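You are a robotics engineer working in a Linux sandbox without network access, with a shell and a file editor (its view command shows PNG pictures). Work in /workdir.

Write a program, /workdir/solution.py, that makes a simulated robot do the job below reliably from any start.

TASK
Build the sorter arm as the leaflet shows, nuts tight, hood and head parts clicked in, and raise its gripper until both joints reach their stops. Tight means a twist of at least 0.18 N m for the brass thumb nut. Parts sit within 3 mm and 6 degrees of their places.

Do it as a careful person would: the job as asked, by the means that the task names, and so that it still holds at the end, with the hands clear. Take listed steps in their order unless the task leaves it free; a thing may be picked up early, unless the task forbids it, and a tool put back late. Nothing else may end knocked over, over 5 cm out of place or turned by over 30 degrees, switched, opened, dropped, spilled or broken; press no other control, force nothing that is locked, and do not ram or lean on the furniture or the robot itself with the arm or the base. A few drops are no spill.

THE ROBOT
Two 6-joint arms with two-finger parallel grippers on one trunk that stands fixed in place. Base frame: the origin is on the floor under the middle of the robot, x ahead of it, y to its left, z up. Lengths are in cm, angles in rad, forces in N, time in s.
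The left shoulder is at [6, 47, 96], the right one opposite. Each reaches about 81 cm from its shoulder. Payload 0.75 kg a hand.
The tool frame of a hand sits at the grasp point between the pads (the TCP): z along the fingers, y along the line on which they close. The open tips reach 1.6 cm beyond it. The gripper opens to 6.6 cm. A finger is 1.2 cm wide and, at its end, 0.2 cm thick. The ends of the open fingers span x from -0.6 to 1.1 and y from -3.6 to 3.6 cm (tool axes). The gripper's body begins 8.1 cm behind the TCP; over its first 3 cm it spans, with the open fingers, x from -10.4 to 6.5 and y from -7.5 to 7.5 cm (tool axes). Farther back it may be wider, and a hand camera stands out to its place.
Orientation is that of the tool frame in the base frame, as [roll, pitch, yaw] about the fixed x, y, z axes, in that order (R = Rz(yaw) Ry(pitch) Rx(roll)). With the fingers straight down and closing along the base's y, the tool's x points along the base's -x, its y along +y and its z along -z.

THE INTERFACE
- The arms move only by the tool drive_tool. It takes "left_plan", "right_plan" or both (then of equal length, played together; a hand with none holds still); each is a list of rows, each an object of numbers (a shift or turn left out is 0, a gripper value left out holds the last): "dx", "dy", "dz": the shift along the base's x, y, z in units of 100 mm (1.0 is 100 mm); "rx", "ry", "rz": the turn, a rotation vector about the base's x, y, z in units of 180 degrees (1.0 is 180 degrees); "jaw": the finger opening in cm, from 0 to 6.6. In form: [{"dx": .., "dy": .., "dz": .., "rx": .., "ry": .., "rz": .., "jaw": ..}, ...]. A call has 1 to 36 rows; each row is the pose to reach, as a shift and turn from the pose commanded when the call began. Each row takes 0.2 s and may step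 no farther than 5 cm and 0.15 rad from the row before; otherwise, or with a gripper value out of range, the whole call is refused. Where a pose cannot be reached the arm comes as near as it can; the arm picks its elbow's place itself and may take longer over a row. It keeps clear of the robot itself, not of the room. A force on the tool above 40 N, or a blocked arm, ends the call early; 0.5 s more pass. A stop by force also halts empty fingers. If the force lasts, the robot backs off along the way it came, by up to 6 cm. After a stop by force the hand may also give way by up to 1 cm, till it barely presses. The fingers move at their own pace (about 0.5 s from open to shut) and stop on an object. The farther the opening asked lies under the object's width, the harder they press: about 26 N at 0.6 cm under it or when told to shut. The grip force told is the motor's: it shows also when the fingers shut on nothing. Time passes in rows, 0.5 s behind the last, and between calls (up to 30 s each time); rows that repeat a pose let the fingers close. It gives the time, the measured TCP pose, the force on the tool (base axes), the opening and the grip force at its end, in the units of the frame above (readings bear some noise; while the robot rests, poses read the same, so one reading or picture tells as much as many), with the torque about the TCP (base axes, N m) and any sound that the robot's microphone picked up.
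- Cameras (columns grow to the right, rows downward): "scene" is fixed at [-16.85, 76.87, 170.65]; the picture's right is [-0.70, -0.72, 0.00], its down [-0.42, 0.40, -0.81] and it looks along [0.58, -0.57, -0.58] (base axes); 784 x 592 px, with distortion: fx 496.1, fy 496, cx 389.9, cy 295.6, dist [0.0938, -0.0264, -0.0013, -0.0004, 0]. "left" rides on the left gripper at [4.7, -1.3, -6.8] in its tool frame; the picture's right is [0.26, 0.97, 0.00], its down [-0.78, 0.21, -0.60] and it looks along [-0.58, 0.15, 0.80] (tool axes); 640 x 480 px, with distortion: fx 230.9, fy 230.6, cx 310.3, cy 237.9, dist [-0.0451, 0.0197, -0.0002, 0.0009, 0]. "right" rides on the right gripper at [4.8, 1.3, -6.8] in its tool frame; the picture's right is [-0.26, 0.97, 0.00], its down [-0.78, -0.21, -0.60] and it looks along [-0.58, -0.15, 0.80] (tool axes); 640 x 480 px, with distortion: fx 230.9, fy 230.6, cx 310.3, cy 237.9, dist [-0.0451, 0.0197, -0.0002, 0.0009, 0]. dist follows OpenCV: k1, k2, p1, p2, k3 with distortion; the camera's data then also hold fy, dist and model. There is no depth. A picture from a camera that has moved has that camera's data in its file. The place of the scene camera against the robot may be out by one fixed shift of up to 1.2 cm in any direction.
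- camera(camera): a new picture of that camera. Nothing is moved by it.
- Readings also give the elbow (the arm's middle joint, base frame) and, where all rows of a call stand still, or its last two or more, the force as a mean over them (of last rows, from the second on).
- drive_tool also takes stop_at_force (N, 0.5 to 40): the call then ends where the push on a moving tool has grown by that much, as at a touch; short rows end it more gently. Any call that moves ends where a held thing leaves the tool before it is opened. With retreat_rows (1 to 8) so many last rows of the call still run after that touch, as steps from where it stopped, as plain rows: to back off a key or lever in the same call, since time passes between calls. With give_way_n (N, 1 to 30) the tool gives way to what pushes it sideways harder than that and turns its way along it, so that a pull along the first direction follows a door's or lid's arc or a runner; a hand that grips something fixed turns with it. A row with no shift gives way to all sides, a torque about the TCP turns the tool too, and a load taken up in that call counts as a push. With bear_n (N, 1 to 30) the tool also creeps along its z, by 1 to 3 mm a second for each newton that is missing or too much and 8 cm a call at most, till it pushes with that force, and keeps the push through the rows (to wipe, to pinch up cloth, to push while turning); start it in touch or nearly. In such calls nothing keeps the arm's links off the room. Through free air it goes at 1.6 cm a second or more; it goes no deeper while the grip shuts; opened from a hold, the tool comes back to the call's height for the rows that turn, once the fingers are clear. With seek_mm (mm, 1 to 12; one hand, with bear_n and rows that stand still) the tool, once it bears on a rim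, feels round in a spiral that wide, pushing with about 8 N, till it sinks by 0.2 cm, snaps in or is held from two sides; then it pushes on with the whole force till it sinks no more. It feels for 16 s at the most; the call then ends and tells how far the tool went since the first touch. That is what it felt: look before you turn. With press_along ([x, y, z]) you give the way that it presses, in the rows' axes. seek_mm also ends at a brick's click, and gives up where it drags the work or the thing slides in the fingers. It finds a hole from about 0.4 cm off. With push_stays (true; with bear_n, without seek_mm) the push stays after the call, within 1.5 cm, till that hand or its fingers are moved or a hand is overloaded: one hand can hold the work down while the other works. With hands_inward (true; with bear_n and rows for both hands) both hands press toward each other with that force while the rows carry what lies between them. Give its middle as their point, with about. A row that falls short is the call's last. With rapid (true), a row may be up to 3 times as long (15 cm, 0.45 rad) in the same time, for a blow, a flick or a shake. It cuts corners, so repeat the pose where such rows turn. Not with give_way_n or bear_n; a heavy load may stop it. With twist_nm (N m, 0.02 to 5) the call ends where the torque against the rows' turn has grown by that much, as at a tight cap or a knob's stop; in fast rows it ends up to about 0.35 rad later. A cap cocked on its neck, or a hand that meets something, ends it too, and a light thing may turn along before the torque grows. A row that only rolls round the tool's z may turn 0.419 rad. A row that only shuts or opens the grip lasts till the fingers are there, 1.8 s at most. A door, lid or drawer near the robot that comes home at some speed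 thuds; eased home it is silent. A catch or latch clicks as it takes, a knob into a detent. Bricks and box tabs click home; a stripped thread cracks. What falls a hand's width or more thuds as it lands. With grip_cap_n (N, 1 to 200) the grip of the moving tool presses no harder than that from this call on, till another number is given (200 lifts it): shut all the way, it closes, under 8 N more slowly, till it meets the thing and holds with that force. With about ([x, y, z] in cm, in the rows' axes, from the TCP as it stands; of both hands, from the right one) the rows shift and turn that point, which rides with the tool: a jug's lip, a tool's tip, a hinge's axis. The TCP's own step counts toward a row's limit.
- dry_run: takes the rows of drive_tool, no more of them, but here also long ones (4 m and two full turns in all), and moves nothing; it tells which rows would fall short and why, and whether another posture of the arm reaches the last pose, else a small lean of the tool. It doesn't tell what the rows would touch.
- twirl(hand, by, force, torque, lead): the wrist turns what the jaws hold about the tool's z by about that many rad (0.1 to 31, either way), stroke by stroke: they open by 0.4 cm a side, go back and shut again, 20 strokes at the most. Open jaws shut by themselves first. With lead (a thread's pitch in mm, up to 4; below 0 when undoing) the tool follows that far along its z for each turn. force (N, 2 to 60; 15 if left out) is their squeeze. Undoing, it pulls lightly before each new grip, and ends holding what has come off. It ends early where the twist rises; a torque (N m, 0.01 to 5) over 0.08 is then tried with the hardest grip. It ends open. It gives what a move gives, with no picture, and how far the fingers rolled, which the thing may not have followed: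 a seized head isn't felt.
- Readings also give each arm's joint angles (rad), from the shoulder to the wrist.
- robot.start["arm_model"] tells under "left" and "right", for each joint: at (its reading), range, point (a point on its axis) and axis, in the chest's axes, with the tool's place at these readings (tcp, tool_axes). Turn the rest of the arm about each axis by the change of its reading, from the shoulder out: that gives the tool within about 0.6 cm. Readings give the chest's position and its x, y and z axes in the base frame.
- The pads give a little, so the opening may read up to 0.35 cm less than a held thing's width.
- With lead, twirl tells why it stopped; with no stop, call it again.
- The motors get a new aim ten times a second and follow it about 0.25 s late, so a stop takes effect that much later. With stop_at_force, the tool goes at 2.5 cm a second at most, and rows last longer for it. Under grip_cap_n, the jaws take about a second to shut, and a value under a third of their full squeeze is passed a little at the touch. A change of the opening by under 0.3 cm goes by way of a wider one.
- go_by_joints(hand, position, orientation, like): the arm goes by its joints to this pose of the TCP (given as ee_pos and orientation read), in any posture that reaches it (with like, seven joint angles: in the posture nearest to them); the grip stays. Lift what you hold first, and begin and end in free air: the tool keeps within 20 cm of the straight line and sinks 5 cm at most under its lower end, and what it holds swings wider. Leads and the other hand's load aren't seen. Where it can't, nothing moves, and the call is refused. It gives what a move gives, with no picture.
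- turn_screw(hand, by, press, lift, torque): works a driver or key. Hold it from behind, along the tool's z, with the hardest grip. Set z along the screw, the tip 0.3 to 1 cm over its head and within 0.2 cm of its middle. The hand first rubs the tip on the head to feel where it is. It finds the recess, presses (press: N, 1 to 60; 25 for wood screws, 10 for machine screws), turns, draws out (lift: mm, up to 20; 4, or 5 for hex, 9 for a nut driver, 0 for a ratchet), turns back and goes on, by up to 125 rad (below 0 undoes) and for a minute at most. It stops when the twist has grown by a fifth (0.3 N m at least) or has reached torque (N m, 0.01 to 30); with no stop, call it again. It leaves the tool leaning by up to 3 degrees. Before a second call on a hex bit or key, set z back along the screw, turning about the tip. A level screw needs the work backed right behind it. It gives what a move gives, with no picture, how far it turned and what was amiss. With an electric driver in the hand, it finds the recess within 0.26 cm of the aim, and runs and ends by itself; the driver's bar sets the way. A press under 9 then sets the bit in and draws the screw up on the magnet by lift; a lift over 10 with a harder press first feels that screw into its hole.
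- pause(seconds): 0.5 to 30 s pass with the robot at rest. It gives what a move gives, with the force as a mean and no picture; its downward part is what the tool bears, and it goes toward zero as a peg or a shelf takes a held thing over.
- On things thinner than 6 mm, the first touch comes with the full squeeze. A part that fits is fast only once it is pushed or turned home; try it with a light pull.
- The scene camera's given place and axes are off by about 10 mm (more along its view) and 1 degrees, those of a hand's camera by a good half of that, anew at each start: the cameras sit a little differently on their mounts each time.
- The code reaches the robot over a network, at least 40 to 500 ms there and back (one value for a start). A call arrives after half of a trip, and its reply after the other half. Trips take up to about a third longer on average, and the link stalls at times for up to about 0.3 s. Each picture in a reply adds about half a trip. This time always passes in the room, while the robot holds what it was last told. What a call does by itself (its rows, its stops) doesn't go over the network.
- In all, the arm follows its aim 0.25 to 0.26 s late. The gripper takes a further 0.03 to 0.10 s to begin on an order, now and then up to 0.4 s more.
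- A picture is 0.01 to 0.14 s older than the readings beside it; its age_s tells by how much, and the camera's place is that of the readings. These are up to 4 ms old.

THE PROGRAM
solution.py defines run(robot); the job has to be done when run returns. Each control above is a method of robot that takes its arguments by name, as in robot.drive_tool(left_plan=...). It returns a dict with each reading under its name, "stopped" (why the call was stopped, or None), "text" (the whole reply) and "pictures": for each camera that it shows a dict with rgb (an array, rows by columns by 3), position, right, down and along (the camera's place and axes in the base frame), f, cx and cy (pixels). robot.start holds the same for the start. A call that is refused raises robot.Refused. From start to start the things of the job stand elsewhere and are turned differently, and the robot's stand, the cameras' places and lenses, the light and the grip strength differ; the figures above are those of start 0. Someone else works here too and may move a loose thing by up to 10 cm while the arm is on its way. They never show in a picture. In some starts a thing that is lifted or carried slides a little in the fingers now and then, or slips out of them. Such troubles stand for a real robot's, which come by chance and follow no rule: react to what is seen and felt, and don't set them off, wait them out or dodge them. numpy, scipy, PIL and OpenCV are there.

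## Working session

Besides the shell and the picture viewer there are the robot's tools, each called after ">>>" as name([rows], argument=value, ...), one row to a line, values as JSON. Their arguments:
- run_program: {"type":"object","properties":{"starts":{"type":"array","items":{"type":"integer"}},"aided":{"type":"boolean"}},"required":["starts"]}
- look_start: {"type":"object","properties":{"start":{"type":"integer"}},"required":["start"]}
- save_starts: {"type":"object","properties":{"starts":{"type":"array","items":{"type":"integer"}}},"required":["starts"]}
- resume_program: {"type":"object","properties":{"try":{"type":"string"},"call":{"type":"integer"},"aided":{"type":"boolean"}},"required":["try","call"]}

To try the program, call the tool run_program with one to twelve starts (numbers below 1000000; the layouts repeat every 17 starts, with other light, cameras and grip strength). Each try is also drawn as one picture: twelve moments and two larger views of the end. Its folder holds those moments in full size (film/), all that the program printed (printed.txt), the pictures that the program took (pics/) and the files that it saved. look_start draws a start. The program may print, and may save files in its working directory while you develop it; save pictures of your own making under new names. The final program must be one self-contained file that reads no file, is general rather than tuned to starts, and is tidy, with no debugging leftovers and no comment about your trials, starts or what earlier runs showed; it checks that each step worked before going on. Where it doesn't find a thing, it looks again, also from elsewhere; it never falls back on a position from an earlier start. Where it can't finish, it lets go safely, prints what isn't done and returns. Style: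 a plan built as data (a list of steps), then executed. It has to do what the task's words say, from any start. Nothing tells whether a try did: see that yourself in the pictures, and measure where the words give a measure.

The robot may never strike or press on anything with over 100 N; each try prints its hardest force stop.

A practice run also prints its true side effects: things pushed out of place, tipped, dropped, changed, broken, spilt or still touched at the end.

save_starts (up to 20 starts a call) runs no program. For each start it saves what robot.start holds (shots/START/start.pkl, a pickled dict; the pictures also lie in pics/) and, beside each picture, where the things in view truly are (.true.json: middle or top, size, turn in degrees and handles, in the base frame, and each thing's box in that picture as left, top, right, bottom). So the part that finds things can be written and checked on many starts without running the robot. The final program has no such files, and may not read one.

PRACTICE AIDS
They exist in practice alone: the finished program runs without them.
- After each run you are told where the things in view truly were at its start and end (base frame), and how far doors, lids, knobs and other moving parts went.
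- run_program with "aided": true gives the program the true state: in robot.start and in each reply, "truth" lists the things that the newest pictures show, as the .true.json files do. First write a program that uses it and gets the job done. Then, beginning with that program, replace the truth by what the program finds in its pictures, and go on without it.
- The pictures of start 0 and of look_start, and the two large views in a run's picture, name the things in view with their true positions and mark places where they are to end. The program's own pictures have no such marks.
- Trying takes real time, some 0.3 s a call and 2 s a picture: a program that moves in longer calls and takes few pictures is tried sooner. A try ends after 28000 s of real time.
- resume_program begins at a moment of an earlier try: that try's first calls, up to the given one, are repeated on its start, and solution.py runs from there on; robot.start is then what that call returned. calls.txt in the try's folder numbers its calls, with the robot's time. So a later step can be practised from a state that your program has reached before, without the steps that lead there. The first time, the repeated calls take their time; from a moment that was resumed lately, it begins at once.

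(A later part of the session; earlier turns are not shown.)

```bash
cd /workdir; cat src/f_world.py
```

```text
# ---------------------------------------------------------------- what is on the desk

HALF_TURN, PINCH = pose(axes=rot_z(math.pi)), pose((0, 0, 1.0))


@dataclass(eq=False)
class Thing:
    solid: Solid
    frame: np.ndarray
    kind: Kind = None
    seat: Seat = None
    sureness: float = 0.0


def clearance(solid, frame, things, within=2.5):
    return min([within] + [gap_between(solid, inv(thing.frame) @ frame, thing.solid, within) for thing in things])


def levelled(kind, frame):
    upright = rot(np.cross(frame[:3, 2], UP) / np.sinc(tilt_of(frame) / math.pi))
    return pose(apply(frame, kind.core), upright @ frame[:3, :3]) @ pose(-kind.core)


class View:
    """A hand camera's picture, with the arm's readings at that moment."""

    def __init__(self, arm, data, tint):
        self.arm, self.angles, self.gap = arm, arm.angles, round(arm.gap, 2)
        self.picture = Picture(data, tint)

    @property
    def eye(self):
        return self.arm.tool_at(self.angles) @ self.arm.mount

    def blockers(self, things=()):
        into = inv(self.eye)
        return [(fingers(self.gap), inv(self.arm.mount))] + [(thing.solid, into @ thing.frame) for thing in things]

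    def onto(self, pixels, height):
        """Where the pixels' rays meet a level plane."""
        eye = self.eye
        rays = self.picture.rays(pixels) @ eye[:3, :3].T
        return eye[:3, 3] + rays * ((height - eye[2, 3]) / np.minimum(rays[:, 2:], -1e-3))


def fit_mount(view):
    """The camera's place on the hand, from the outline of the fingers."""
    mount = view.arm.mount
    fits = [Fit(view.picture, fingers(view.gap), inv(shifted(mount, (x, 0, z))), inv(mount), [0.6] * 3 + [0.005] * 3,
                search=36, reaches=(12, 10, 8, 5, 3)) for x in (-0.4, 0.4) for z in (-0.7, 0, 0.7)]
    return max(fits, key=lambda fit: fit.score)


def base_guesses(view, count=8):
    """Places on the desk at which the base's orange pieces would best cover the picture's orange."""
    orange = cv2.GaussianBlur(view.picture.looks(ORANGE), (0, 0), 5)
    orange = np.minimum(orange, 0.3) - 0.5 * np.minimum(cv2.GaussianBlur(orange, (0, 0), 18), 0.3)
    marks = np.array([middle for middle, material in zip(BASE.middles, BASE.materials) if material == ORANGE])
    marks = np.r_[marks, rectangle((PAD_X - 2, PAD_X + 2), (FRONT_Y - 1, FRONT_Y + 1), 1.9)]
    places = np.array([(x, y, DESK + FEET) for x in np.arange(25, 66, 1.2) for y in np.arange(-25, 32, 1.2)])
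    into, found = inv(view.eye), []
    for yaw in np.arange(0, 360, 6) * DEG:
        points = apply(into, (places[:, None] + marks @ rot_z(yaw).T).reshape(-1, 3))
        pixels = view.picture.pixels(ideal_of(points)).reshape(len(places), -1, 2)
        scores = (sample(orange, pixels) * view.picture.shows(points).reshape(len(places), -1)).sum(1)
        found += [(scores[k], pose(places[k], rot_z(yaw))) for k in np.argsort(-scores)[:12]]
    guesses = []
    for _, frame in sorted(found, key=lambda item: -item[0]):
        if all(norm(difference(frame, other) * (1, 1, 1, 0, 0, 12)) > 2.4 for other in guesses):
            guesses.append(frame)
            if len(guesses) == count:
                break
    return guesses


def blobs(view, colour, blockers):
    """Middle (px) and area (px) of each patch of that colour which the known things don't explain."""
    look = cv2.GaussianBlur(view.picture.looks(colour), (0, 0), 1.0)
    mask = cv2.morphologyEx((look > 0.5).astype(np.uint8), cv2.MORPH_OPEN, np.ones((3, 3), np.uint8))
    rows, columns = np.nonzero(mask[::2, ::2])
    if len(rows):
        known = np.zeros(mask[::2, ::2].shape, np.uint8)
        known[rows, columns] = cast_all(blockers, view.picture.rays(2 * np.c_[columns, rows]))[2] >= 0
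        mask[cv2.dilate(cv2.resize(known, mask.shape[::-1], interpolation=cv2.INTER_NEAREST), np.ones((7, 7), np.uint8)) > 0] = 0
    mask = cv2.morphologyEx(mask, cv2.MORPH_CLOSE, np.ones((5, 5), np.uint8))
    _, _, stats, middles = cv2.connectedComponentsWithStats(mask)
    return [(middle, stat[4]) for middle, stat in zip(middles[1:], stats[1:]) if stat[4] >= 20]


def fit_loose(view, kind, frame, blockers, spread, search=0, reaches=(4, 3, 2), start=np.zeros(6)):
    """Fits a part that lies about; spread is along and about the desk's axes. Gives the fit and the part's pose."""
    eye = view.eye
    hinge = inv(eye) @ pose(apply(frame, kind.core))
    distance = norm(hinge[:3, 3])
    fit = Fit(view.picture, kind.solid, inv(eye) @ frame, hinge, spread, blockers, search, reaches, min(3.0, max(1.5, 45 / distance)), start)
    return fit, eye @ fit.frame


def turn_fits(view, kind, pixel, floor, blockers, keep=3):
    """The best fits of a part that stands upright on the floor behind that pixel, turned in any way."""
    eye, trials = view.eye, []
    place = view.onto(pixel, floor + kind.core[2])[0]
    distance = norm(place - eye[:3, 3])
    search = int(min(24, 300 / distance))
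    for yaw in np.arange(0, 360 / kind.folds, 15) * DEG:
        frame = pose(place, rot_z(yaw)) @ pose(-kind.core)
        outline = Outline(view.picture, kind.solid, inv(eye) @ frame, blockers, 110 / distance)
        if np.count_nonzero(outline.telling) > 8:
            trials.append((outline.best_shift(view.picture, inv(eye) @ frame, search)[1], frame))
    trials.sort(key=lambda trial: -trial[0])
    return [fit_loose(view, kind, frame, blockers, [2, 2, 0.4, 0.04, 0.04, 0.3], search, (4, 3, 3, 2)) for _, frame in trials[:keep]]


class Bench:
    """The robot's arms and all that is known about the things in front of them."""

    def __init__(self, robot):
        self.robot = robot
        self.arms = [Arm(robot, 'left'), Arm(robot, 'right')]
        self.calibration = Calibration(self.arms)
        self.tints = {}
        self.base = Thing(BASE, self.calibration.base())
        self.parts, self.mistakes = [], []
        self.landmarks = BASE

    @property
    def desk(self):
        return self.calibration.base()[2, 3] - FEET

    @property
    def clicks(self):
        return sum(arm.clicks for arm in self.arms)

    def loose(self, kind):
        return [part for part in self.parts if part.kind is kind and not part.seat]

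    def missing(self):
        return [kind for kind in KINDS.values() if sum(part.kind is kind for part in self.parts) < kind.number]

    def look(self, arm):
        data = self.robot.camera(camera=arm.side)['pictures'][arm.side]
        view = View(arm, data, self.tints.get(arm.side))
        self.tints[arm.side] = view.picture.tint
        if arm.held:
            arm.held.frame = arm.tool @ arm.in_hand
        mark('look')  # dev
        return view

    def move_base(self, frame):
        for part in self.parts:
            if part.seat:
                part.frame = frame @ inv(self.base.frame) @ part.frame
        self.base.frame = frame

    def renew_landmarks(self):
        """The parts that are in place help to find the base."""
        seated = [part for part in self.parts if part.seat and part.kind.colour != GLASS]
        self.landmarks = Solid(BASE.pieces + [
            piece for part in seated for piece in moved(inv(self.base.frame) @ part.frame, part.solid.pieces)])

    def accept_base(self, view, fit):
        sighted = self.calibration.update(view.arm, view.angles, fit)
        self.move_base(view.eye @ sighted)

    def search_base(self, view):
        """Looks for the base anywhere in the picture."""
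        fits = []
        for frame in base_guesses(view):
            guess = inv(view.eye) @ frame
            fits.append(Fit(view.picture, BASE, guess, guess, [2, 2, 2, 0.08, 0.08, 0.1], view.blockers(),
                            search=10, reaches=(10, 8, 6, 5, 4, 3, 2)))
        fit = max(fits, key=lambda each: each.found)
        if fit.score < 0.4 or fit.found < 50:
            return None
        self.calibration.restart_base(view.eye @ fit.frame)
        self.accept_base(view, fit)
        return fit

    def fit_base(self, view):
        """Fits the base near its known place; it looks wider only if much of it should show and doesn't."""
        guess, hinge = inv(view.eye) @ self.calibration.base(), inv(view.arm.mount)
        blockers = view.blockers([part for part in self.parts if part.kind.colour == GLASS or not part.seat])
        spread = np.array([1, 1, 1, 0.05, 0.05, 0.05])
        fit = Fit(view.picture, self.landmarks, guess, hinge, 0.25 * spread, blockers)
        for search, reaches in ((21, (10, 8, 6, 4, 3, 2)), (39, (12, 10, 8, 6, 4, 3, 2))):
            if fit.score < 0.6 and fit.count > 80:
                wider = Fit(view.picture, self.landmarks, guess, hinge, 0.8 * spread, blockers, search, reaches)
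                fit = wider if wider.score > 0.45 and wider.found > 1.15 * fit.found else fit
        keep('base', view, fit)  # dev
        return fit if fit.score > 0.33 and fit.found > 12 else None

    def sight_base(self, view):
        """Refines the calibration by a picture taken in free air."""
        fit = self.fit_base(view)
        if fit:
            surprise = norm(difference(view.eye @ fit.frame, self.calibration.base())[:2])
            if self.parts and surprise > 0.6:
                self.calibration.loosen_base(0.3 * surprise)
            self.accept_base(view, fit)
        return fit

    def near(self, view, place, radius, things):
        """The things that may hide something at that place."""
        eye = view.eye[:3, 3]
        line = np.linspace(eye, place, 12)
        return [thing for thing in things if thing.solid.distance(apply(inv(thing.frame), line), radius + 2).min() < radius + 2]

    def spots(self, views, colour, known, reach):
        """Patches of a colour within the working area, grouped by place: lists of (area, view, pixel)."""
        groups = []
        for view in views:
            for pixel, area in blobs(view, colour, view.blockers(known)):
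                place = view.onto(pixel, self.desk + 1.8)[0]
                ahead, aside = np.abs(place - self.base.frame[:3, 3])[:2]
                size = area * (norm(place - view.eye[:3, 3]) / view.picture.focal) ** 2
                if ahead < reach and aside < reach + 49 and 0.8 < size < 70:
                    group = next((group for middle, group in groups if norm(middle - place) < 2.0), None)
                    if group is None:
                        groups.append((place, group := []))
                    group.append((area, view, pixel))
        return [(place, sorted(group, key=lambda spot: -spot[0])) for place, group in groups]

    def weigh(self, views, kind, frame, known):
        """How well a part at that pose agrees with all the views, and the pose refined by them."""
        merits, weights, steps = [0.3], [25.0], [np.zeros(6)]
        for view in views:
            core = apply(frame, kind.core)
            if view.picture.shows(apply(inv(view.eye), core[None]))[0] and norm(core - view.eye[:3, 3]) < 48:
                blockers = view.blockers(self.near(view, core, kind.radius, known))
                fit, found = fit_loose(view, kind, frame, blockers, [0.3, 0.3, 0.3, 0.04, 0.04, 0.05], 4, (3, 2))
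                merits.append(fit.merit)
                weights.append(fit.count)
                steps.append(difference(found, frame))
        step = np.average(steps, axis=0, weights=np.array(weights) * np.array(merits) ** 3)
        return np.average(merits, weights=weights), nudged(frame, step)

    def candidates(self, views, kinds, known, reach):
        """Each way to read a patch in the views as one of these kinds of part: (merit, part), the best first."""
        found = []
        for colour in {kind.colour for kind in kinds}:
            for place, group in self.spots(views, colour, known, reach):
                for kind in (kind for kind in kinds if kind.colour == colour):
                    fits = [each for _, view, pixel in group[:2] for each in turn_fits(
                        view, kind, pixel, self.desk + 0.4, view.blockers(self.near(view, place, kind.radius, known)))]
                    frames = [frame for fit, frame in sorted(fits, key=lambda each: -each[0].merit)[:4] if fit.merit > 0.35]
                    tried = []
                    for frame in frames + [frame @ HALF_TURN for frame in frames[:kind.folds == 1]]:
                        if all(norm(difference(frame, other) * (1, 1, 1, 3, 3, 3)) > 0.7 for other in tried):
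                            tried.append(frame)
                            merit, frame = self.weigh(views, kind, frame, known)
                            merit -= 0.1 * sum(other is kind and norm(at - frame[:3, 3]) < 1.5 for other, at in self.mistakes)
                            found.append((merit, Thing(kind.solid, frame, kind)))
        return sorted(found, key=lambda each: -each[0])

    def take_stock(self, views, reach=21):
        """Adds the parts that the views show and that aren't known yet; no two of them share a place on the desk."""
        for _ in range(2):
            count = len(self.parts)
            for merit, part in self.candidates(views, self.missing(), [self.base] + self.parts, reach):
                beside = [Thing(other.solid, raised(other.frame, part.frame[2, 3] - other.frame[2, 3])) for other in self.parts]
                if merit > 0.4 and part.kind in self.missing() and clearance(part.solid, part.frame, beside) > -0.2:
                    self.parts.append(part)
            if len(self.parts) == count:
                break

    def forget(self, part):
        self.parts.remove(part)
        self.mistakes.append((part.kind, part.frame[:3, 3]))
        self.renew_landmarks()

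    def fit_part(self, view, part, frame, slack):
        """Fits a part within about slack (cm) of that pose. It stands level unless the picture says otherwise."""
        kind = part.kind
        others = [thing for thing in [self.base] + self.parts if thing is not part]
        blockers = view.blockers(self.near(view, apply(frame, kind.core), kind.radius, others))
        turn = 0.03 + 0.08 * slack
        starts = [np.array([0, 0, z * min(slack, 0.5), 0, 0, yaw * turn]) for z, yaw in ((0, 0), (1, 0), (-1, 0), (0, 1), (0, -1))]

        def best(guess, tipping):
            spread = [slack, slack, 0.15 + 0.3 * slack, tipping, tipping, turn]
            fits = [fit_loose(view, kind, guess, blockers, spread, 0, (4, 3, 2))]
            fits += [fit_loose(view, kind, guess, blockers, spread, int(10 + 24 * slack), (8, 6, 4, 3, 2), start) for start in starts]
            return max(fits, key=lambda each: each[0].evidence)

        fit, found = best(levelled(kind, frame), 0.012)
        for guess in (found, frame):
            tipped, tipped_frame = best(guess, turn)
            if tilt_of(tipped_frame) > 2.5 * DEG and tipped.evidence > fit.evidence + 0.1 * fit.count:
                fit, found = tipped, tipped_frame
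        return fit, found

    def sight_part(self, view, part, slack):
        fit, frame = self.fit_part(view, part, part.frame, slack)
        keep('part', view, fit)  # dev
        if fit.merit < 0.25:
            return None
        part.frame = frame
        return fit

    def check_turn(self, view, part, fit):
        """Weighs whether a part that was just sighted lies the other way round, and if so turns it in the mind."""
        if part.kind.folds == 1:
            other, frame = self.fit_part(view, part, part.frame @ HALF_TURN, 0.3)
            part.sureness += fit.evidence - other.evidence
            note(' turn', fit.merit, other.merit, fit.evidence, other.evidence)  # dev
            if part.sureness < 0:
                part.frame, part.sureness = frame, -part.sureness
                raise Trouble('it lies the other way round')

    def sight_held(self, view):
        """Fits the part in the fingers; it looks wider if the part seems to have slid."""
        arm, into = view.arm, inv(view.arm.mount)

        def fit_within(search, slack):
            return Fit(view.picture, arm.held.solid, into @ arm.in_hand, into @ PINCH,
                       np.array([0.3, 0.05, 0.3, 0.03, 0.1, 0.03]) * (slack, 1, slack, 1, slack, 1), view.blockers(), search, (8, 6, 4, 3, 2))

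        fit = fit_within(0, 1)
        for search, slack in ((12, 1), (30, 2)):
            if fit.merit < 0.6:
                wider = fit_within(search, slack)
                fit = wider if wider.evidence > fit.evidence + 0.04 * fit.count * slack else fit
        keep('held', view, fit)  # dev
        if fit.merit > 0.3:
            arm.in_hand = arm.mount @ fit.frame
            arm.held.frame = arm.tool @ arm.in_hand
        return fit
```

```bash
cd /workdir; cat src/g_plan.py
```

```text
# ---------------------------------------------------------------- choosing grasps and ways

BACKDROP = Solid([slab(PLAIN, [(18, 0), (40, 0), (40, 28), (35, 28)], 1, (-24, 24))])
HOVER, PICK_HOVER, FREE, RELAY_COST = 1.5, 4.0, 2.0, 3.0
STROKE, NUT_OPEN, NUT_HOLD = 2.2, 3.5, np.array([0, 0, 1.2])
HOOK_OPEN, BACKED_OFF = 5.0, pose((0, 0, -7))
RESTS = [seat.place[:2] for seat in (BOARD_PINS, BATTERY_BAY, CRADLES[1], *STRAP_POSTS)] + [
    (x, y) for x in (2, 5, 8, 16) for y in (5.2, 6.6)]


@dataclass(frozen=True, eq=False)
class Grasp:
    """The tool's pose in the part's frame."""
    tool: np.ndarray
    width: float
    play: float
    lean: int
    cost: float

    @property
    def wide(self):
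        return min(self.width + 1.3, WIDE_OPEN)

    @property
    def loose(self):
        return min(self.width + 0.6, WIDE_OPEN)


@functools.lru_cache(maxsize=None)
def grasps_of(kind):
    """Each grip with the hand leaning about its closing line. A lean with the camera on top gives the better view."""
    grasps = []
    for grip in kind.grips:
        leans = [lean for lean in (0, 3, 6, 10, 15, 20, 25, 30, 35, 40, 45) if lean <= grip.lean]
        for yaw, flip, spot, lean in itertools.product(grip.yaws, (-90, 90), grip.spots, leans + [-a for a in leans[1:]]):
            axes = rot_z((yaw + flip) * DEG) @ DOWN @ rot_y(lean * DEG)
            tip = spot + 0.3 * axes[:, 2] * (1, 1, 0) + UP * abs(axes[2, 0]) * (0.6 if lean > 0 else 1.0)
            cost = grip.cost + 0.1 * grip.spots.index(spot) + abs(lean) / (60 if lean > 0 else 30) + (lean / 45) ** 2
            grasps.append(Grasp(pose(tip - TIP * axes[:, 2], axes), grip.width, grip.play, lean, cost))
    return sorted(grasps, key=lambda grasp: grasp.cost)


class Room:
    """The obstacles, apart from one part that is being handled."""

    def __init__(self, bench, but=None):
        self.desk = bench.desk
        self.things = [bench.base, Thing(BACKDROP, pose(bench.base.frame[:3, 3]))] + [part for part in bench.parts if part is not but]

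    def finger_room(self, tool, gap):
        return clearance(padded_fingers(gap), tool, self.things)

    def body_room(self, arm, angles):
        tool, joints = arm.tool_at(angles), arm.chain.links(angles)[1]
        forearm = np.linspace(joints[2], joints[3], 16)
        return min(clearance(HAND_BODY, tool, self.things), apply(tool, HAND_BODY.corners)[:, 2].min() - self.desk - 2,
                   *(thing.solid.distance(apply(inv(thing.frame), forearm), 7).min() - 4 for thing in self.things))

    def cost(self, arm, tool, gap, rise, finger_margin):
        """How awkward it is to come down on that pose from rise above it (infinite: it can't be done)."""
        tools = [raised(tool, height) for height in (0, rise / 2, rise)]
        postures = [arm.angles_for(each) for each in tools]
        if any(angles is None for angles in postures):
            return math.inf
        body = finger = math.inf
        for each, angles in zip(tools, postures):
            body = min(body, self.body_room(arm, angles))
            finger = min(finger, self.finger_room(each, gap)) if body > 0.4 else 0
            if body < 0.4 or finger < finger_margin:
                return math.inf
        limits = np.minimum(postures[0] - JOINT_LOW, JOINT_HIGH - postures[0])[[3, 4, 5]].min()
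        return float(2 * ramp(body, 1.6, 0.4) + ramp(finger, finger_margin + 0.3, finger_margin)
                     + ramp(arm.chain.stretch(tool), 57.5, 60.2) + 2 * ramp(limits, 0.25, 0))

    def spare(self, arm, angles):
        """The clearance of the hand and of what it holds."""
        tool = arm.tool_at(angles)
        spare = min(self.body_room(arm, angles) + 0.5, self.finger_room(tool, round(arm.gap, 1)), apply(tool, (0, 0, TIP))[2] - self.desk - 1)
        if arm.held:
            frame = tool @ arm.in_hand
            lowest = apply(frame, arm.held.solid.corners)[:, 2].min()
            spare = min(spare, clearance(arm.held.solid, frame, self.things), lowest - self.desk - 1)
        return spare

    def way_out(self, arm, start):
        """Joint angles along the straight line on which the hand gets clear soonest."""
        tool, first, ways = arm.tool_at(start), self.spare(arm, start), []
        for slope, heading in [(0, 0), *itertools.product((0.3, 0.9), np.arange(0, 360, 45) * DEG)]:
            path, spares = [start], [first]
            while len(path) < 8 and spares[-1] < FREE:
                angles = arm.angles_for(shifted(tool, 1.2 * len(path) * unit(rot_z(heading) @ (slope, 0, 1))))
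                if angles is None:
                    break
                path.append(angles)
                spares.append(min(self.spare(arm, angles), FREE))
            ways.append((sum(FREE - spare for spare in spares) + (9 - len(path)) * (FREE - spares[-1])
                         + 10 * (first - min(spares)) + slope, path))
            if not slope and spares[-1] >= FREE and len(path) < 4:
                break
        return min(ways, key=lambda way: way[0])[1]

    def way_is_free(self, arm, path, margin):
        ends = [(arm.tool_at(end)[:3, 3], self.spare(arm, end)) for end in (path[0], path[-1])]
        for first, second in zip(path, path[1:]):
            step = difference(arm.tool_at(second), arm.tool_at(first))
            count = int((norm(step[:3]) + 15 * np.abs(second - first).max()) / 2.5) + 1
            for angles in np.linspace(first, second, count + 1)[1:]:
                place = arm.tool_at(angles)[:3, 3]
                if self.spare(arm, angles) < min(margin, *(spare - 0.2 + 0.1 * norm(place - end) for end, spare in ends)):
                    return False
        return True

    def way(self, arm, goal):
        """Joint angles that lead to the goal: out into free air, across (higher up if need be) and in."""
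        leave, enter = self.way_out(arm, arm.aim), self.way_out(arm, goal)
        ends = leave[-1], enter[-1]
        for margin in (FREE, 1.2, 0.6):
            for height, back in ((0, 0), (8, 0), (14, 0), (8, 8), (19, 0), (14, 8), (24, 0), (24, 8), (30, 4), (30, 12)):
                vias = [aloft(arm, arm.tool_at(end), self.desk + height, back) for end in ends]
                if all(via is not None for via in vias) and self.way_is_free(arm, [ends[0], *vias, ends[1]], margin):
                    return [*leave, *vias, *enter[::-1]]
        raise Trouble(f'no free way for the {arm.side} arm')


def aloft(arm, tool, height, back=0.0):
    """Joint angles for the tool at that height or higher, drawn toward the shoulder by back or as far as its reach asks."""
    tool = raised(tool, max(0.0, height - tool[2, 3]))
    inward = unit((arm.chain.shoulder - tool[:3, 3]) * (1, 1, 0))
    for distance in np.arange(back, 40, 0.5):
        angles = arm.angles_for(shifted(tool, distance * inward))
        if angles is not None:
            return angles
    return None


def turns_of(kind, frame):
    """The poses in which the part is the same as in this one."""
    return [frame @ pose(axes=rot_z(2 * math.pi * k / kind.folds)) for k in range(kind.folds)]


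def canted(kind, grasp, angle):
    """The part tipped across the closing line, as little raised as keeps its lowest edge on the seat."""
    frame = pose(axes=rot(np.cross(grasp.tool[:3, 1], UP) * angle * DEG))
    return raised(frame, -apply(frame, kind.solid.corners)[:, 2].min()) if angle else frame


@dataclass(frozen=True)
class Landing:
    """A way to put a part into its seat; cant is the part's pose relative to the seat as it is let go."""
    cost: float
    arm: Arm
    grasp: Grasp
    cant: np.ndarray


def landings(bench, room, seat, arms, grasps):
    """The ways to put a part into its seat, the best first; tipped ones only where the hand has no room otherwise."""
    frame, found = bench.base.frame @ seat.frame, []
    for angles in ((0,), (4, -4), (7, -7), (10, -10)):
        for arm, grasp, angle in itertools.product(arms, grasps, angles):
            cant = canted(KINDS[seat.kind], grasp, angle)
            cost = room.cost(arm, frame @ cant @ grasp.tool, grasp.loose, seat.entry + HOVER, 0.05)
            if cost < math.inf:
                roll = arm.chain.sign * arm.angles_for(frame @ cant @ grasp.tool)[5]
                cost += (0.1 * abs(roll + STROKE) + max(roll, 0) + 0.1 * abs(grasp.lean)) * seat.threaded
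                found.append(Landing(grasp.cost + cost + 0.3 * abs(angle), arm, grasp, cant))
        if any(landing.cost < 3.2 for landing in found):
            break
    return sorted(found, key=lambda landing: landing.cost)


def pick_cost(room, arm, kind, frame, grasp):
    """The cost of picking a part up with that grasp, and the part's pose to go by."""
    options = []
    for turn in turns_of(kind, frame):
        tool = turn @ grasp.tool
        angles = arm.angles_for(tool)
        if angles is not None:
            options.append((0.15 * abs(angles[5]) + 0.5 * ramp(arm.chain.stretch(tool), 50, 60), turn))
    best = math.inf, None
    for cost, turn in sorted(options, key=lambda option: option[0]):
        if cost < best[0]:
            best = min(best, (cost + room.cost(arm, turn @ grasp.tool, grasp.wide, PICK_HOVER, 0.15), turn), key=lambda option: option[0])
    return best


@dataclass(frozen=True)
class Leg:
    """One pick: the arm, the grasp, the part's pose to go by, and where to set it down if it is to be gripped anew."""
    cost: float
    arm: Arm
    grasp: Grasp
    frame: np.ndarray
    rest: np.ndarray = None


NO_LEG = Leg(math.inf, None, None, None)


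def direct_leg(room, kind, frame, options, limit=math.inf):
    best = NO_LEG
    for landing in options:
        if landing.cost < min(best.cost, limit):
            cost, turn = pick_cost(room, landing.arm, kind, frame, landing.grasp)
            best = min(best, Leg(landing.cost + cost, landing.arm, landing.grasp, turn), key=lambda leg: leg.cost)
    return best


def resting_poses(bench, room, kind):
    """Poses in which a part stands safely on something flat on the base, each with a cost for a narrow footing."""
    bottom = kind.solid.corners[kind.solid.corners[:, 2] < kind.solid.low[2] + 0.2]
    for (x, y), yaw in itertools.product(RESTS, np.arange(0, 360 / kind.folds, 30) * DEG):
        frame = bench.base.frame @ pose((x, y, 0), rot_z(yaw))
        things = [(thing.solid, inv(frame) @ thing.frame) for thing in room.things]
        for footing, cost in ((1.3, 0), (0.72, 3)):
            half_x, half_y = np.minimum(0.9 * bottom.max(0)[:2], (1.3, footing))
            feet = np.r_[rectangle((-half_x, half_x), (-half_y, half_y), 12), [(0, 0, 12)]]
            heights = np.array([12 - cast_all([(solid, shifted(at, -foot)) for solid, at in things], -UP[None])[0][0] for foot in feet])
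            if np.isfinite(heights).all() and np.ptp(heights) < 0.05:
                frame = raised(frame, heights.min() - kind.solid.low[2])
                if clearance(kind.solid, raised(frame, 0.35), room.things) > 0.3:
                    yield cost, frame
                break


def relay_leg(bench, room, part, options):
    """The best pick from which the part can be set down on the base, to go on to its seat from there."""
    picks = []
    for grasp, arm in itertools.product(grasps_of(part.kind), bench.arms):
        cost, turn = pick_cost(room, arm, part.kind, part.frame, grasp) if grasp.lean % 10 == 0 else (math.inf, None)
        if cost < math.inf:
            picks.append(Leg(grasp.cost + cost, arm, grasp, turn))
    picks.sort(key=lambda pick: pick.cost)
    best = NO_LEG
    for risk, rest in sorted(resting_poses(bench, room, part.kind), key=lambda each: each[0]) if picks else ():
        onward = risk + direct_leg(room, part.kind, rest, options, best.cost - risk - picks[0].cost - 0.3).cost
        for pick in picks:
            if onward + pick.cost < best.cost - 0.3:
                cost, turn = pick_cost(room, pick.arm, part.kind, rest, pick.grasp)
                best = min(best, Leg(onward + pick.cost + cost, pick.arm, pick.grasp, pick.frame, turn), key=lambda leg: leg.cost)
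    return best


def plan_leg(bench, part, seat):
    room = Room(bench, part)
    options = landings(bench, room, seat, bench.arms, grasps_of(part.kind))
    leg = direct_leg(room, part.kind, part.frame, options)
    if options and leg.cost > options[0].cost + RELAY_COST:
        relay = relay_leg(bench, room, part, options)
        if relay.cost + RELAY_COST / 2 < leg.cost:
            return replace(relay, cost=relay.cost + RELAY_COST / 2)
    return leg


def best_of(options, trouble):
    """The cheapest of (cost, ...) options, without its cost."""
    cost, *best = min(options, key=lambda option: option[0], default=(math.inf,))
    if cost == math.inf:
        raise Trouble(trouble)
    return best


def plan_press(bench, part):
    """The arm, and the pose in which its shut fingertips touch the middle of the part's top."""
    room = Room(bench, part)
    top = apply(part.frame, (0, 0, 12 - part.solid.cast(12 * UP, -UP[None])[0][0]))
    options = []
    for arm, yaw, lean in itertools.product(bench.arms, range(0, 360, 45), range(-30, 31, 10)):
        tool = pose(top, part.frame[:3, :3] @ rot_z(yaw * DEG) @ DOWN @ rot_y(lean * DEG)) @ pose((-0.6 * np.sign(lean), 0, -TIP))
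        options.append((abs(lean) / 30 + room.cost(arm, tool, 0.0, 3.0, 0.1), arm, tool))
    return best_of(options, 'no hand can press on it')


def spin_pose(seat_frame, axes, height=0.0):
    """The hand around a nut that is that high above its seat; the more it leans, the higher it keeps over the strap."""
    return pose(apply(seat_frame, (0, 0, 1.15 + 0.6 * height + norm(axes[:2, 2]))), axes) @ pose(-NUT_HOLD)


def plan_spin(bench, nut):
    """The arm, and its axes at the start of a stroke, to turn a nut by the last joint alone with as little lean as can be."""
    room, frame, options = Room(bench, nut), bench.base.frame @ nut.seat.frame, []
    for arm, lean in itertools.product(bench.arms, range(16)):
        inward = unit((arm.chain.shoulder - frame[:3, 3]) * (1, 1, 0))
        tool = spin_pose(frame, rot(np.cross(UP, inward) * lean * DEG) @ rot_z(math.atan2(-inward[1], -inward[0])) @ DOWN)
        angles = arm.angles_for(tool)
        if angles is not None:
            tool = tool @ pose(axes=rot_z(-STROKE - arm.chain.sign * angles[5]))
            costs = [room.cost(arm, tool @ pose(axes=rot_z(roll)), NUT_OPEN, 2.4, 0.0) for roll in np.linspace(0, 2 * STROKE, 7)]
            options.append((0.3 * lean + max(costs), arm, tool[:3, :3]))
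    return best_of(options, 'no hand can turn it')


def hook(base, along, flip, share):
    """The pose of a hand that points along that direction, with its open fingers around the forearm's tube."""
    forearm = base @ lifted(share)[1]
    across = flip * unit(np.cross(along, forearm[:3, :3] @ TUBE_AXIS))
    return pose(apply(forearm, ELBOW_PIVOT + 6.8 * TUBE_AXIS) + 0.6 * along, np.c_[np.cross(across, along), across, along])


def plan_lift(bench):
    """The arm, its direction and which way up it is, to lift the forearm from the side."""
    room, base, options = Room(bench), bench.base.frame, []
    for arm, side, swing, dip, flip in itertools.product(bench.arms, (90, -90), (0, 15, -15), (5, 15, 25), (1, -1)):
        along = base[:3, :3] @ rot_z((side + swing) * DEG) @ rot_y(dip * DEG)[:, 0]
        tools = [hook(base, along, flip, share) for share in (0, 0.25, 0.5, 0.75, 1, 1.15)]
        postures = [arm.angles_for(tool) for tool in [tools[0] @ BACKED_OFF, *tools, tools[4] @ BACKED_OFF]]
        if all(angles is not None for angles in postures) and np.abs(np.diff(postures, axis=0)).max() < 0.9:
            body = min(room.body_room(arm, angles) for angles in postures)
            limits = min(np.minimum(angles - JOINT_LOW, JOINT_HIGH - angles).min() for angles in postures)
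            if body > 0.8:
                cost = (dip + abs(swing)) / 30 + 2 * ramp(body, 2.5, 0.8) + 2 * ramp(limits, 0.3, 0) + 2 * (tools[0][2, 0] < 0)
                options.append((cost + ramp(max(map(arm.chain.stretch, tools)), 48, 60), arm, along, flip))
    return best_of(options, 'no hand reaches the forearm')
```

```bash
cd /workdir; cat src/h_skills.py src/i_main.py
```

```text
# ---------------------------------------------------------------- skills

# Poses to look from: (ahead, aside, heading, lean), for the base from the robot and for the parts from the base.
LOOKOUTS = ((26, 20, 0, 15), (22, 10, 0, 22), (33, 28, -25, 8), (30, 14, 0, 3))
SURVEYS = (((-11, 26, 0, 12), (-1, 44, -90, 0), (-11, 47, 0, 12), (-1, 24, 90, 0)),
           ((-16, 36, 0, 15), (-3, 56, -70, 0), (-5, 32, 0, 0), (-8, 38, 70, 0)),
           ((-18, 22, 0, 10), (-8, 36, -110, 0), (-16, 58, 0, 10), (3, 46, 30, 10)))
DITHER = 0.1 * np.array([(0, 0, 0), (0, 0, 0), (1, 0, 0), (0, 1, 0), (-1, 0, 0), (0, -1, 0)])
LIGHT_GRIP, TIGHT = 10, 0.3


def stance(arm, place, heading, lean):
    """A pose to look from, as near to that place as the arm reaches."""
    tool = pose(place, rot_z(heading * DEG) @ rot_y(-lean * DEG) @ DOWN)
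    for _ in range(60):
        if arm.angles_for(tool) is not None and arm.chain.stretch(tool) < 59:
            return tool
        tool = shifted(tool, unit((arm.chain.shoulder - tool[:3, 3]) * (1, 1, 0)))
    raise Trouble(f'the {arm.side} arm has no pose to look from')


def squared(grasp, in_hand):
    """The part's pose in the hand once the fingers have centred it and turned it square."""
    frame = pose(axes=rot(np.cross(in_hand[:3, :3] @ grasp.tool[:3, 1], (0, 1, 0)))) @ in_hand
    return shifted(frame, (0, -apply(frame, grasp.tool[:3, 3])[1], 0))


def nearest_turn(kind, frame, like):
    return min(turns_of(kind, frame), key=lambda turn: norm(difference(turn, like)[3:]))


class Worker(Bench):
    def __init__(self, robot):
        super().__init__(robot)
        self.views, self.origin, self.base_known = [], None, False

    # -- getting about

    def move(self, arm, tool, jaw=None):
        angles = arm.angles_for(tool)
        if angles is None:
            raise Trouble(f'the {arm.side} arm does not reach')
        stopped = arm.follow(Room(self, arm.held).way(arm, angles) if self.base_known else [angles], jaw=jaw)
        if stopped:
            raise Trouble(stopped)

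    def park(self, arm):
        home = stance(arm, (26, 40 * arm.sign, 106), 0, 0)
        if norm(difference(arm.tool, home)[:3]) > 6:
            self.move(arm, home)

    def travel(self, arm, tool, jaw=None):
        self.park(self.arms[arm is self.arms[0]])
        self.move(arm, tool, jaw)

    # -- finding things

    def lookout(self, arm, ahead, aside, heading, lean):
        return stance(arm, (ahead, aside * arm.sign + 3, 105), heading * arm.sign, lean)

    def find_base(self):
        """Learns how each camera sits on its hand, and where the base stands."""
        for place in LOOKOUTS:
            for arm in self.arms:
                self.move(arm, self.lookout(arm, *place), WIDE_OPEN)
            self.views = [self.look(arm) for arm in self.arms]
            for view in self.views:
                view.arm.mount = inv(fit_mount(view).frame)
                if self.base_known and self.sight_base(view) or self.search_base(view):
                    self.base_known = True
            if self.base_known:
                return
        raise Trouble('the base is not to be seen')

    def find_base_again(self):
        for place, arm in itertools.product(LOOKOUTS, self.arms):
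            if not arm.held:
                self.travel(arm, self.lookout(arm, *place), WIDE_OPEN)
                view = self.look(arm)
                fit = self.fit_base(view)
                if self.sight_base(view) if fit and fit.score > 0.55 else self.search_base(view):
                    return
        raise Trouble('the base is not to be seen')

    def sweep(self, arm, places):
        """Looks over the desk on that arm's side of the base."""
        views = []
        for ahead, aside, heading, lean in places:
            x, y = self.base.frame[:2, 3]
            self.move(arm, stance(arm, (x + ahead, y + aside * arm.sign, 100), heading * arm.sign, lean), WIDE_OPEN)
            views.append(self.look(arm))
            self.sight_base(views[-1])
        return views

    def survey(self):
        for places in SURVEYS[:2]:
            if self.missing():
                self.views += [view for arm in self.arms for view in self.sweep(arm, places)]
                self.take_stock(self.views)
                note('stock', len(self.parts), *[p.kind.name for p in self.parts if check_truth(self, p) > 1.5])  # dev

    def search(self, kind):
        """Looks for a missing part, first on the side where it was last thought to be."""
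        last = [place for other, place in self.mistakes if other is kind]
        arms = self.arms[::-1] if last and last[-1][1] < self.base.frame[1, 3] else self.arms
        views = {arm: [] for arm in arms}
        for places, arm in itertools.product(SURVEYS, arms):
            self.park(self.arms[arm is self.arms[0]])
            views[arm] += self.sweep(arm, places)
            for part in [part for part in self.parts if not part.seat]:
                if self.weigh(views[arm], part.kind, part.frame, [self.base])[0] < 0.25:
                    self.parts.remove(part)
            self.take_stock(views[arm], 28)
            note('stock', len(self.parts), *[p.kind.name for p in self.parts if check_truth(self, p) > 1.5])  # dev
            if self.loose(kind):
                return
        raise Trouble(f'the {kind.name} is not to be seen')

    def close_look(self, arm, part, slack):
        view = self.look(arm)
        fit = self.sight_part(view, part, slack)
        if not fit:
            self.forget(part)
            raise Trouble(f'the {part.kind.name} is not where it was')
        return view, fit

    # -- taking and placing

    def pick(self, part, leg):
        arm, grasp = leg.arm, leg.grasp
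        part.frame = leg.frame
        self.travel(arm, raised(part.frame @ grasp.tool, PICK_HOVER), grasp.wide)
        self.close_look(arm, part, 1.2)
        arm.glide(raised(part.frame @ grasp.tool, PICK_HOVER - 1.5), raised(part.frame @ grasp.tool, 1.8))
        view, fit = self.close_look(arm, part, 0.4)
        self.check_turn(view, part, fit)
        for _ in range(3):
            goal = part.frame @ grasp.tool
            arm.settle(raised(goal, 1.5), 0.12, 2)
            arm.glide(goal, free=False)
            view, fit = self.close_look(arm, part, 0.25)
            error = difference(inv(part.frame @ grasp.tool) @ arm.tool, np.eye(4))
            note(' at', fit.merit, error)  # dev
            if (np.abs(error) < (0.2, 0.3, 0.2, 0.06, 0.06, 0.08)).all():
                break
        self.check_turn(view, part, fit)
        arm.grip(0.0)
        if not -0.45 < arm.gap - grasp.width < grasp.play:
            note(' gap', arm.gap - grasp.width)  # dev
            arm.grip(grasp.wide)
            raise Trouble(f'the fingers did not close on the {part.kind.name}')
        arm.held, arm.grasp, arm.in_hand = part, grasp, squared(grasp, inv(arm.tool) @ part.frame)
        self.origin = part.frame
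        arm.glide(raised(arm.tool, PICK_HOVER))
        self.check_hold(arm)
        fit = self.sight_held(self.look(arm))
        note(' held', fit.merit, fit.step, arm.gap - grasp.width)  # dev

    def check_hold(self, arm):
        part = arm.held
        if part and arm.gap < arm.grasp.width - 0.7:
            part.frame, arm.held = arm.tool @ arm.in_hand, None
            self.parts.remove(part)
            raise Trouble(f'the {part.kind.name} slipped out of the fingers')

    def sight_work(self, arm, target, touching=False):
        """Looks at the base and the held part; gives the part's step from its target in the base's frame."""
        self.check_hold(arm)
        view = self.look(arm)
        base = self.fit_base(view) if touching else self.sight_base(view)
        if not base and not touching:
            raise Trouble('the base is not where it was')
        held = self.sight_held(view)
        frame = view.eye @ base.frame if touching and base else self.base.frame
        error = difference(inv(frame) @ arm.held.frame, target)
        note('  touch' if touching else '  see', base and base.score, held.merit, error, true_error(self, arm.held, target), f'F{arm.force[2]:.0f}')  # dev
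        return error

    def tool_for(self, arm, target, height=0.0):
        return raised(self.base.frame @ target @ inv(arm.in_hand), height)

    def align(self, arm, target, height):
        for _ in range(3):
            arm.settle(self.tool_for(arm, target, height))
            before = self.tool_for(arm, target)
            self.sight_work(arm, target)
            if norm(difference(self.tool_for(arm, target), before) * (1, 1, 0.5, 6, 6, 6)) < 0.12:
                break

    def lower(self, arm, target, entry, play=0.3):
        """Brings the held part down to its target, through the guide that begins entry above it."""
        self.travel(arm, self.tool_for(arm, target, entry + HOVER))
        self.sight_work(arm, target)
        for offset in DITHER:
            aim = shifted(target, offset * play / 0.3)
            self.align(arm, aim, entry + 0.6)
            arm.touch_down(self.tool_for(arm, aim, entry - 0.4), entry + 0.6)
            error = self.sight_work(arm, target, touching=True)
            if error[2] < 0.25 and norm(error[:2]) < play:
                return
        raise Trouble(f'the {arm.held.kind.name} does not go into its place')

    def let_go(self, arm):
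        arm.relax()
        arm.held.frame = arm.tool @ arm.in_hand
        arm.grip(max(arm.gap, arm.grasp.width) + 0.6)
        arm.held = None
        clear = raised(arm.tool, 3.0)
        if arm.glide(clear):
            arm.glide(clear)

    def put_back(self, arm):
        """Sets the held part down where it was picked up."""
        goal = self.origin @ inv(arm.in_hand)
        self.travel(arm, raised(goal, 2.0))
        self.check_hold(arm)
        arm.touch_down(raised(goal, 0.2), 1.2)
        self.let_go(arm)

    def fetch(self, seat):
        """Gets a part for the seat into a hand that can put it there, if need be by way of a rest on the base."""
        kind = KINDS[seat.kind]
        for arm in self.arms:
            if arm.held:
                options = landings(self, Room(self, arm.held), seat, [arm], [arm.grasp])
                if options:
                    return options[0]
                self.put_back(arm)
        if not self.loose(kind):
            self.search(kind)
        parts = self.loose(kind)
        for _ in range(3):
            legs = [(plan_leg(self, part, seat), part) for part in parts]
            leg, part = best_of([(leg.cost, leg, part) for leg, part in legs], f'no hand can take the {kind.name}')
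            note(seat.kind, leg.arm.side, describe(leg.grasp), leg.cost, 'relay' * (leg.rest is not None))  # dev
            self.pick(part, leg)
            if leg.rest is None:
                return self.fetch(seat)
            self.lower(leg.arm, inv(self.base.frame) @ leg.rest, 0.5)
            self.let_go(leg.arm)
            parts = [part]
        raise Trouble(f'no hand can bring the {kind.name} to its place')

    def offset_of(self, part, seat):
        return difference(nearest_turn(part.kind, inv(self.base.frame) @ part.frame, seat.frame), seat.frame)

    def inspect(self, arm, part, seat):
        """Looks at a part that is on the base; gives its step from the seat, or None if it isn't seen there."""
        view = self.look(arm)
        self.sight_base(view)
        fit = self.sight_part(view, part, 0.3)
        note(' done', fit and fit.merit, self.offset_of(part, seat), true_error(self, part, seat.frame))  # dev
        return fit and self.offset_of(part, seat)

    def register(self, part, seat, height=0.0):
        play = np.array([0.1, 0.1, 0, 0, 0, 0.02])
        part.frame = self.base.frame @ raised(nudged(seat.frame, np.clip(self.offset_of(part, seat), -play, play)), height)
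        part.seat = seat
        self.renew_landmarks()

    def put(self, seat):
        landing = self.fetch(seat)
        arm, part = landing.arm, landing.arm.held
        mark('held')  # dev
        clicks = self.clicks + 1
        self.lower(arm, seat.frame @ landing.cant, seat.entry)
        if seat.clicks and not tilt_of(landing.cant):
            self.push_home(arm, self.tool_for(arm, seat.frame), clicks)
        self.let_go(arm)
        part.frame = self.base.frame @ seat.frame
        step = self.inspect(arm, part, seat)
        if step is not None and (norm(step[:2]) > 0.3 or step[2] > 0.45 or norm(step[3:]) > 6 * DEG):
            raise Trouble(f'the {seat.kind} does not sit in its place')
        self.register(part, seat)

    # -- fastening

    def part_in(self, seat):
        return next(part for part in self.parts if part.seat is seat)

    def push_home(self, arm, goal, clicks):
        """Pushes on beneath the goal, ever harder, till so many parts have clicked in."""
        for depth in np.arange(0.4, 3.3, 0.4):
            if self.clicks >= clicks or arm.force[2] > 28 or arm.glide(raised(goal, -depth), pace=0.6, free=False):
                break
            note('  push', depth, arm.force, difference(arm.tool, goal))  # dev

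    def click(self, seat):
        """Presses on the part, and then on those before it, till each of them has been heard to click in."""
        parts = [part for part in self.parts if part.seat and part.seat.clicks]
        for part in sorted(parts, key=lambda part: norm(np.subtract(part.seat.place, seat.place))):
            if self.clicks < len(parts):
                arm, goal = plan_press(self, part)
                note('press', part.kind.name, arm.side, tilt_of(goal @ pose(axes=DOWN)) / DEG)  # dev
                self.travel(arm, raised(goal, 2.5), 0.0)
                self.sight_base(self.look(arm))
                arm, goal = plan_press(self, part)
                arm.settle(raised(goal, 0.8), 0.15)
                self.push_home(arm, raised(goal, 0.2), self.clicks + 1)
                arm.glide(raised(goal, 2.5))
        if self.clicks < len(parts):
            raise Trouble(f'the {seat.kind} does not click in')

    def start_nut(self, seat):
        """Sets a nut on its stud and turns it into the thread before letting go."""
        arm = self.fetch(seat).arm
        nut, top = arm.held, raised(seat.frame, seat.entry - 0.1)
        mark('held')  # dev
        self.lower(arm, top, 0.1, 0.14)
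        arm.relax()
        arm.grip(0.0, LIGHT_GRIP)
        arm.roll(np.clip(STROKE - arm.rolled, 0.3, STROKE), twist_nm=0.1)
        say(self, arm, 'first', seat)  # dev
        self.check_hold(arm)
        arm.in_hand = inv(arm.tool) @ self.base.frame @ top
        step = self.sight_work(arm, top, touching=True)
        if norm(step[:2]) > 0.2 or step[2] > 0.25:
            arm.grip(0.0)
            raise Trouble('the nut does not take the thread')
        self.let_go(arm)
        nut.frame = self.base.frame @ top
        self.register(nut, seat, seat.entry - 0.1)

    def nut_height(self, arm, nut):
        seat = nut.seat
        step = self.inspect(arm, nut, seat)
        if step is None or norm(step[:2]) > 0.5:
            return None
        self.register(nut, seat, np.clip(step[2], 0, seat.entry))
        return step[2]

    def tighten(self, seat):
        """Runs the nut down in strokes with a light grip, then draws it tight with a hard one."""
        nut = self.part_in(seat)
        arm, axes = plan_spin(self, nut)
        note('spin', arm.side, tilt_of(pose(axes=axes @ DOWN)) / DEG)  # dev

        def poise():
            return spin_pose(self.base.frame @ seat.frame, axes, self.offset_of(nut, seat)[2])

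        def astray():
            return norm(apply(arm.tool, NUT_HOLD) - apply(poise(), NUT_HOLD))

        self.travel(arm, raised(poise(), 2.0), NUT_OPEN)
        resists = False
        for _ in range(24):
            height = self.nut_height(arm, nut)
            if height is None:
                raise Trouble('the nut is not seen on its stud')
            if astray() > 0.2:
                arm.settle(poise(), 0.1)
                arm.relax()
            if resists and height < 0.2 and self.draw_tight(arm):
                arm.glide(raised(arm.tool, 3.0))
                return
            arm.grip(0.0, LIGHT_GRIP)
            say(self, arm, 'shut', seat)  # dev
            resists = False
            while arm.gap > 2.2 and not resists and arm.rolled < STROKE - 0.5 and astray() < 0.45:
                resists = arm.roll(min(STROKE, STROKE - arm.rolled), twist_nm=0.1) is not None or arm.twist > 0.1
                say(self, arm, 'roll', seat)  # dev
            arm.grip(NUT_OPEN)
            if astray() > 0.35:
                arm.glide(raised(arm.tool, 1.8))
            arm.roll(-STROKE - arm.rolled)
        raise Trouble('the nut does not get tight')

    def draw_tight(self, arm):
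        arm.grip(0.0)
        for _ in range(18):
            if arm.gap < 2.2 or arm.twist > TIGHT or arm.roll(0.03, rest=4):
                break
            note('  tight', f'{arm.angles[5]:.3f} lag {arm.angles[5] - arm.aim[5]:.3f} tw {arm.twist:.3f}', arm.gap, arm.force)  # dev
        tight = arm.gap > 2.2 and arm.twist > TIGHT
        arm.relax()
        arm.grip(NUT_OPEN)
        return tight

    # -- raising

    def lift_arm(self):
        """Hooks a finger under the forearm's tube and lifts it till the stops hold it back."""
        arm, along, flip = plan_lift(self)
        note('lift', arm.side, along, flip)  # dev

        def tool(share, contact=0.0):
            frame = hook(self.base.frame, along, flip, share)
            return frame @ pose((0, np.sign(hook(self.base.frame, along, flip, 1)[2, 1]) * contact * (HOOK_OPEN / 2 - TUBE_RADIUS), 0))

        for backing in (BACKED_OFF, pose((0, 0, -4))):
            self.travel(arm, tool(0) @ backing, HOOK_OPEN)
            fit = self.sight_base(self.look(arm))
            note(' side', fit and fit.score, arm.angles)  # dev
        mark('side')  # dev
        if arm.glide(tool(0) @ backing, tool(0)):
            raise Trouble('the fingers do not get around the forearm')
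        self.look(arm)  # dev
        for share in np.linspace(0, 1, 11):
            arm.glide(tool(share, 1), free=False)
            self.look(arm)  # dev
            note(' up', share, arm.force, difference(arm.tool, tool(share, 1)), joints_now())  # dev
        for height in np.arange(0.3, 1.6, 0.3):
            arm.glide(raised(tool(1, 1), height), pace=0.6, free=False)
            self.look(arm)  # dev
            note(' over', height, arm.force, difference(arm.tool, tool(1, 1)), joints_now())  # dev
        arm.glide(tool(1))
        self.look(arm)  # dev
        note(' free', joints_now())  # dev
        arm.glide(tool(1) @ BACKED_OFF)
        self.look(arm)  # dev
        note(' off', joints_now())  # dev

    # -- after trouble

    def recover(self):
        """Brings the hands into free air and makes sure of the base."""
        for arm in self.arms:
            self.check_hold(arm)
        if self.base_known:
            self.find_base_again()

    def stand_clear(self):
        for arm in self.arms:
            if arm.held:
                self.put_back(arm)
        for arm in self.arms:
            self.park(arm)


# ---------------------------------------------------------------- the job

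@dataclass(frozen=True)
class Step:
    goal: str
    skill: object
    seat: Seat = None


PLAN = [
    Step('base found', Worker.find_base),
    Step('parts found', Worker.survey),
    Step('turret servo in its pocket', Worker.put, TURRET_POCKET),
    Step('battery in its bay', Worker.put, BATTERY_BAY),
    *(Step(f'large servo {k} in its cradle', Worker.put, seat) for k, seat in enumerate(CRADLES, 1)),
    *(Step(f'strap {k} on its posts', Worker.put, seat) for k, seat in enumerate(STRAP_POSTS, 1)),
    *(Step(f'thumb nut {k} {goal}', skill, seat) for k, seat in enumerate(STUDS, 1)
      for goal, skill in (('on its stud', Worker.start_nut), ('tight', Worker.tighten))),
    Step('servo board on its pins', Worker.put, BOARD_PINS),
    *(Step(f'{seat.kind} {goal}', skill, seat) for seat in (HOOD_PAD, *HEAD_POCKETS)
      for goal, skill in (('in its place', Worker.put), ('clicked in', Worker.click))),
    Step('arm raised to its stops', Worker.lift_arm),
    Step('hands clear', Worker.stand_clear),
]
ATTEMPTS = 6


def carry_out(worker, step):
    for attempt in range(ATTEMPTS):
        try:
            if attempt:
                worker.recover()
            step.skill(worker, *[step.seat] if step.seat else [])
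            return True
        except (Trouble, worker.robot.Refused) as trouble:
            print(f'{step.goal}: {trouble}')
            note('TROUBLE', step.goal, trouble)  # dev
            mark('trouble')  # dev
    return False
```

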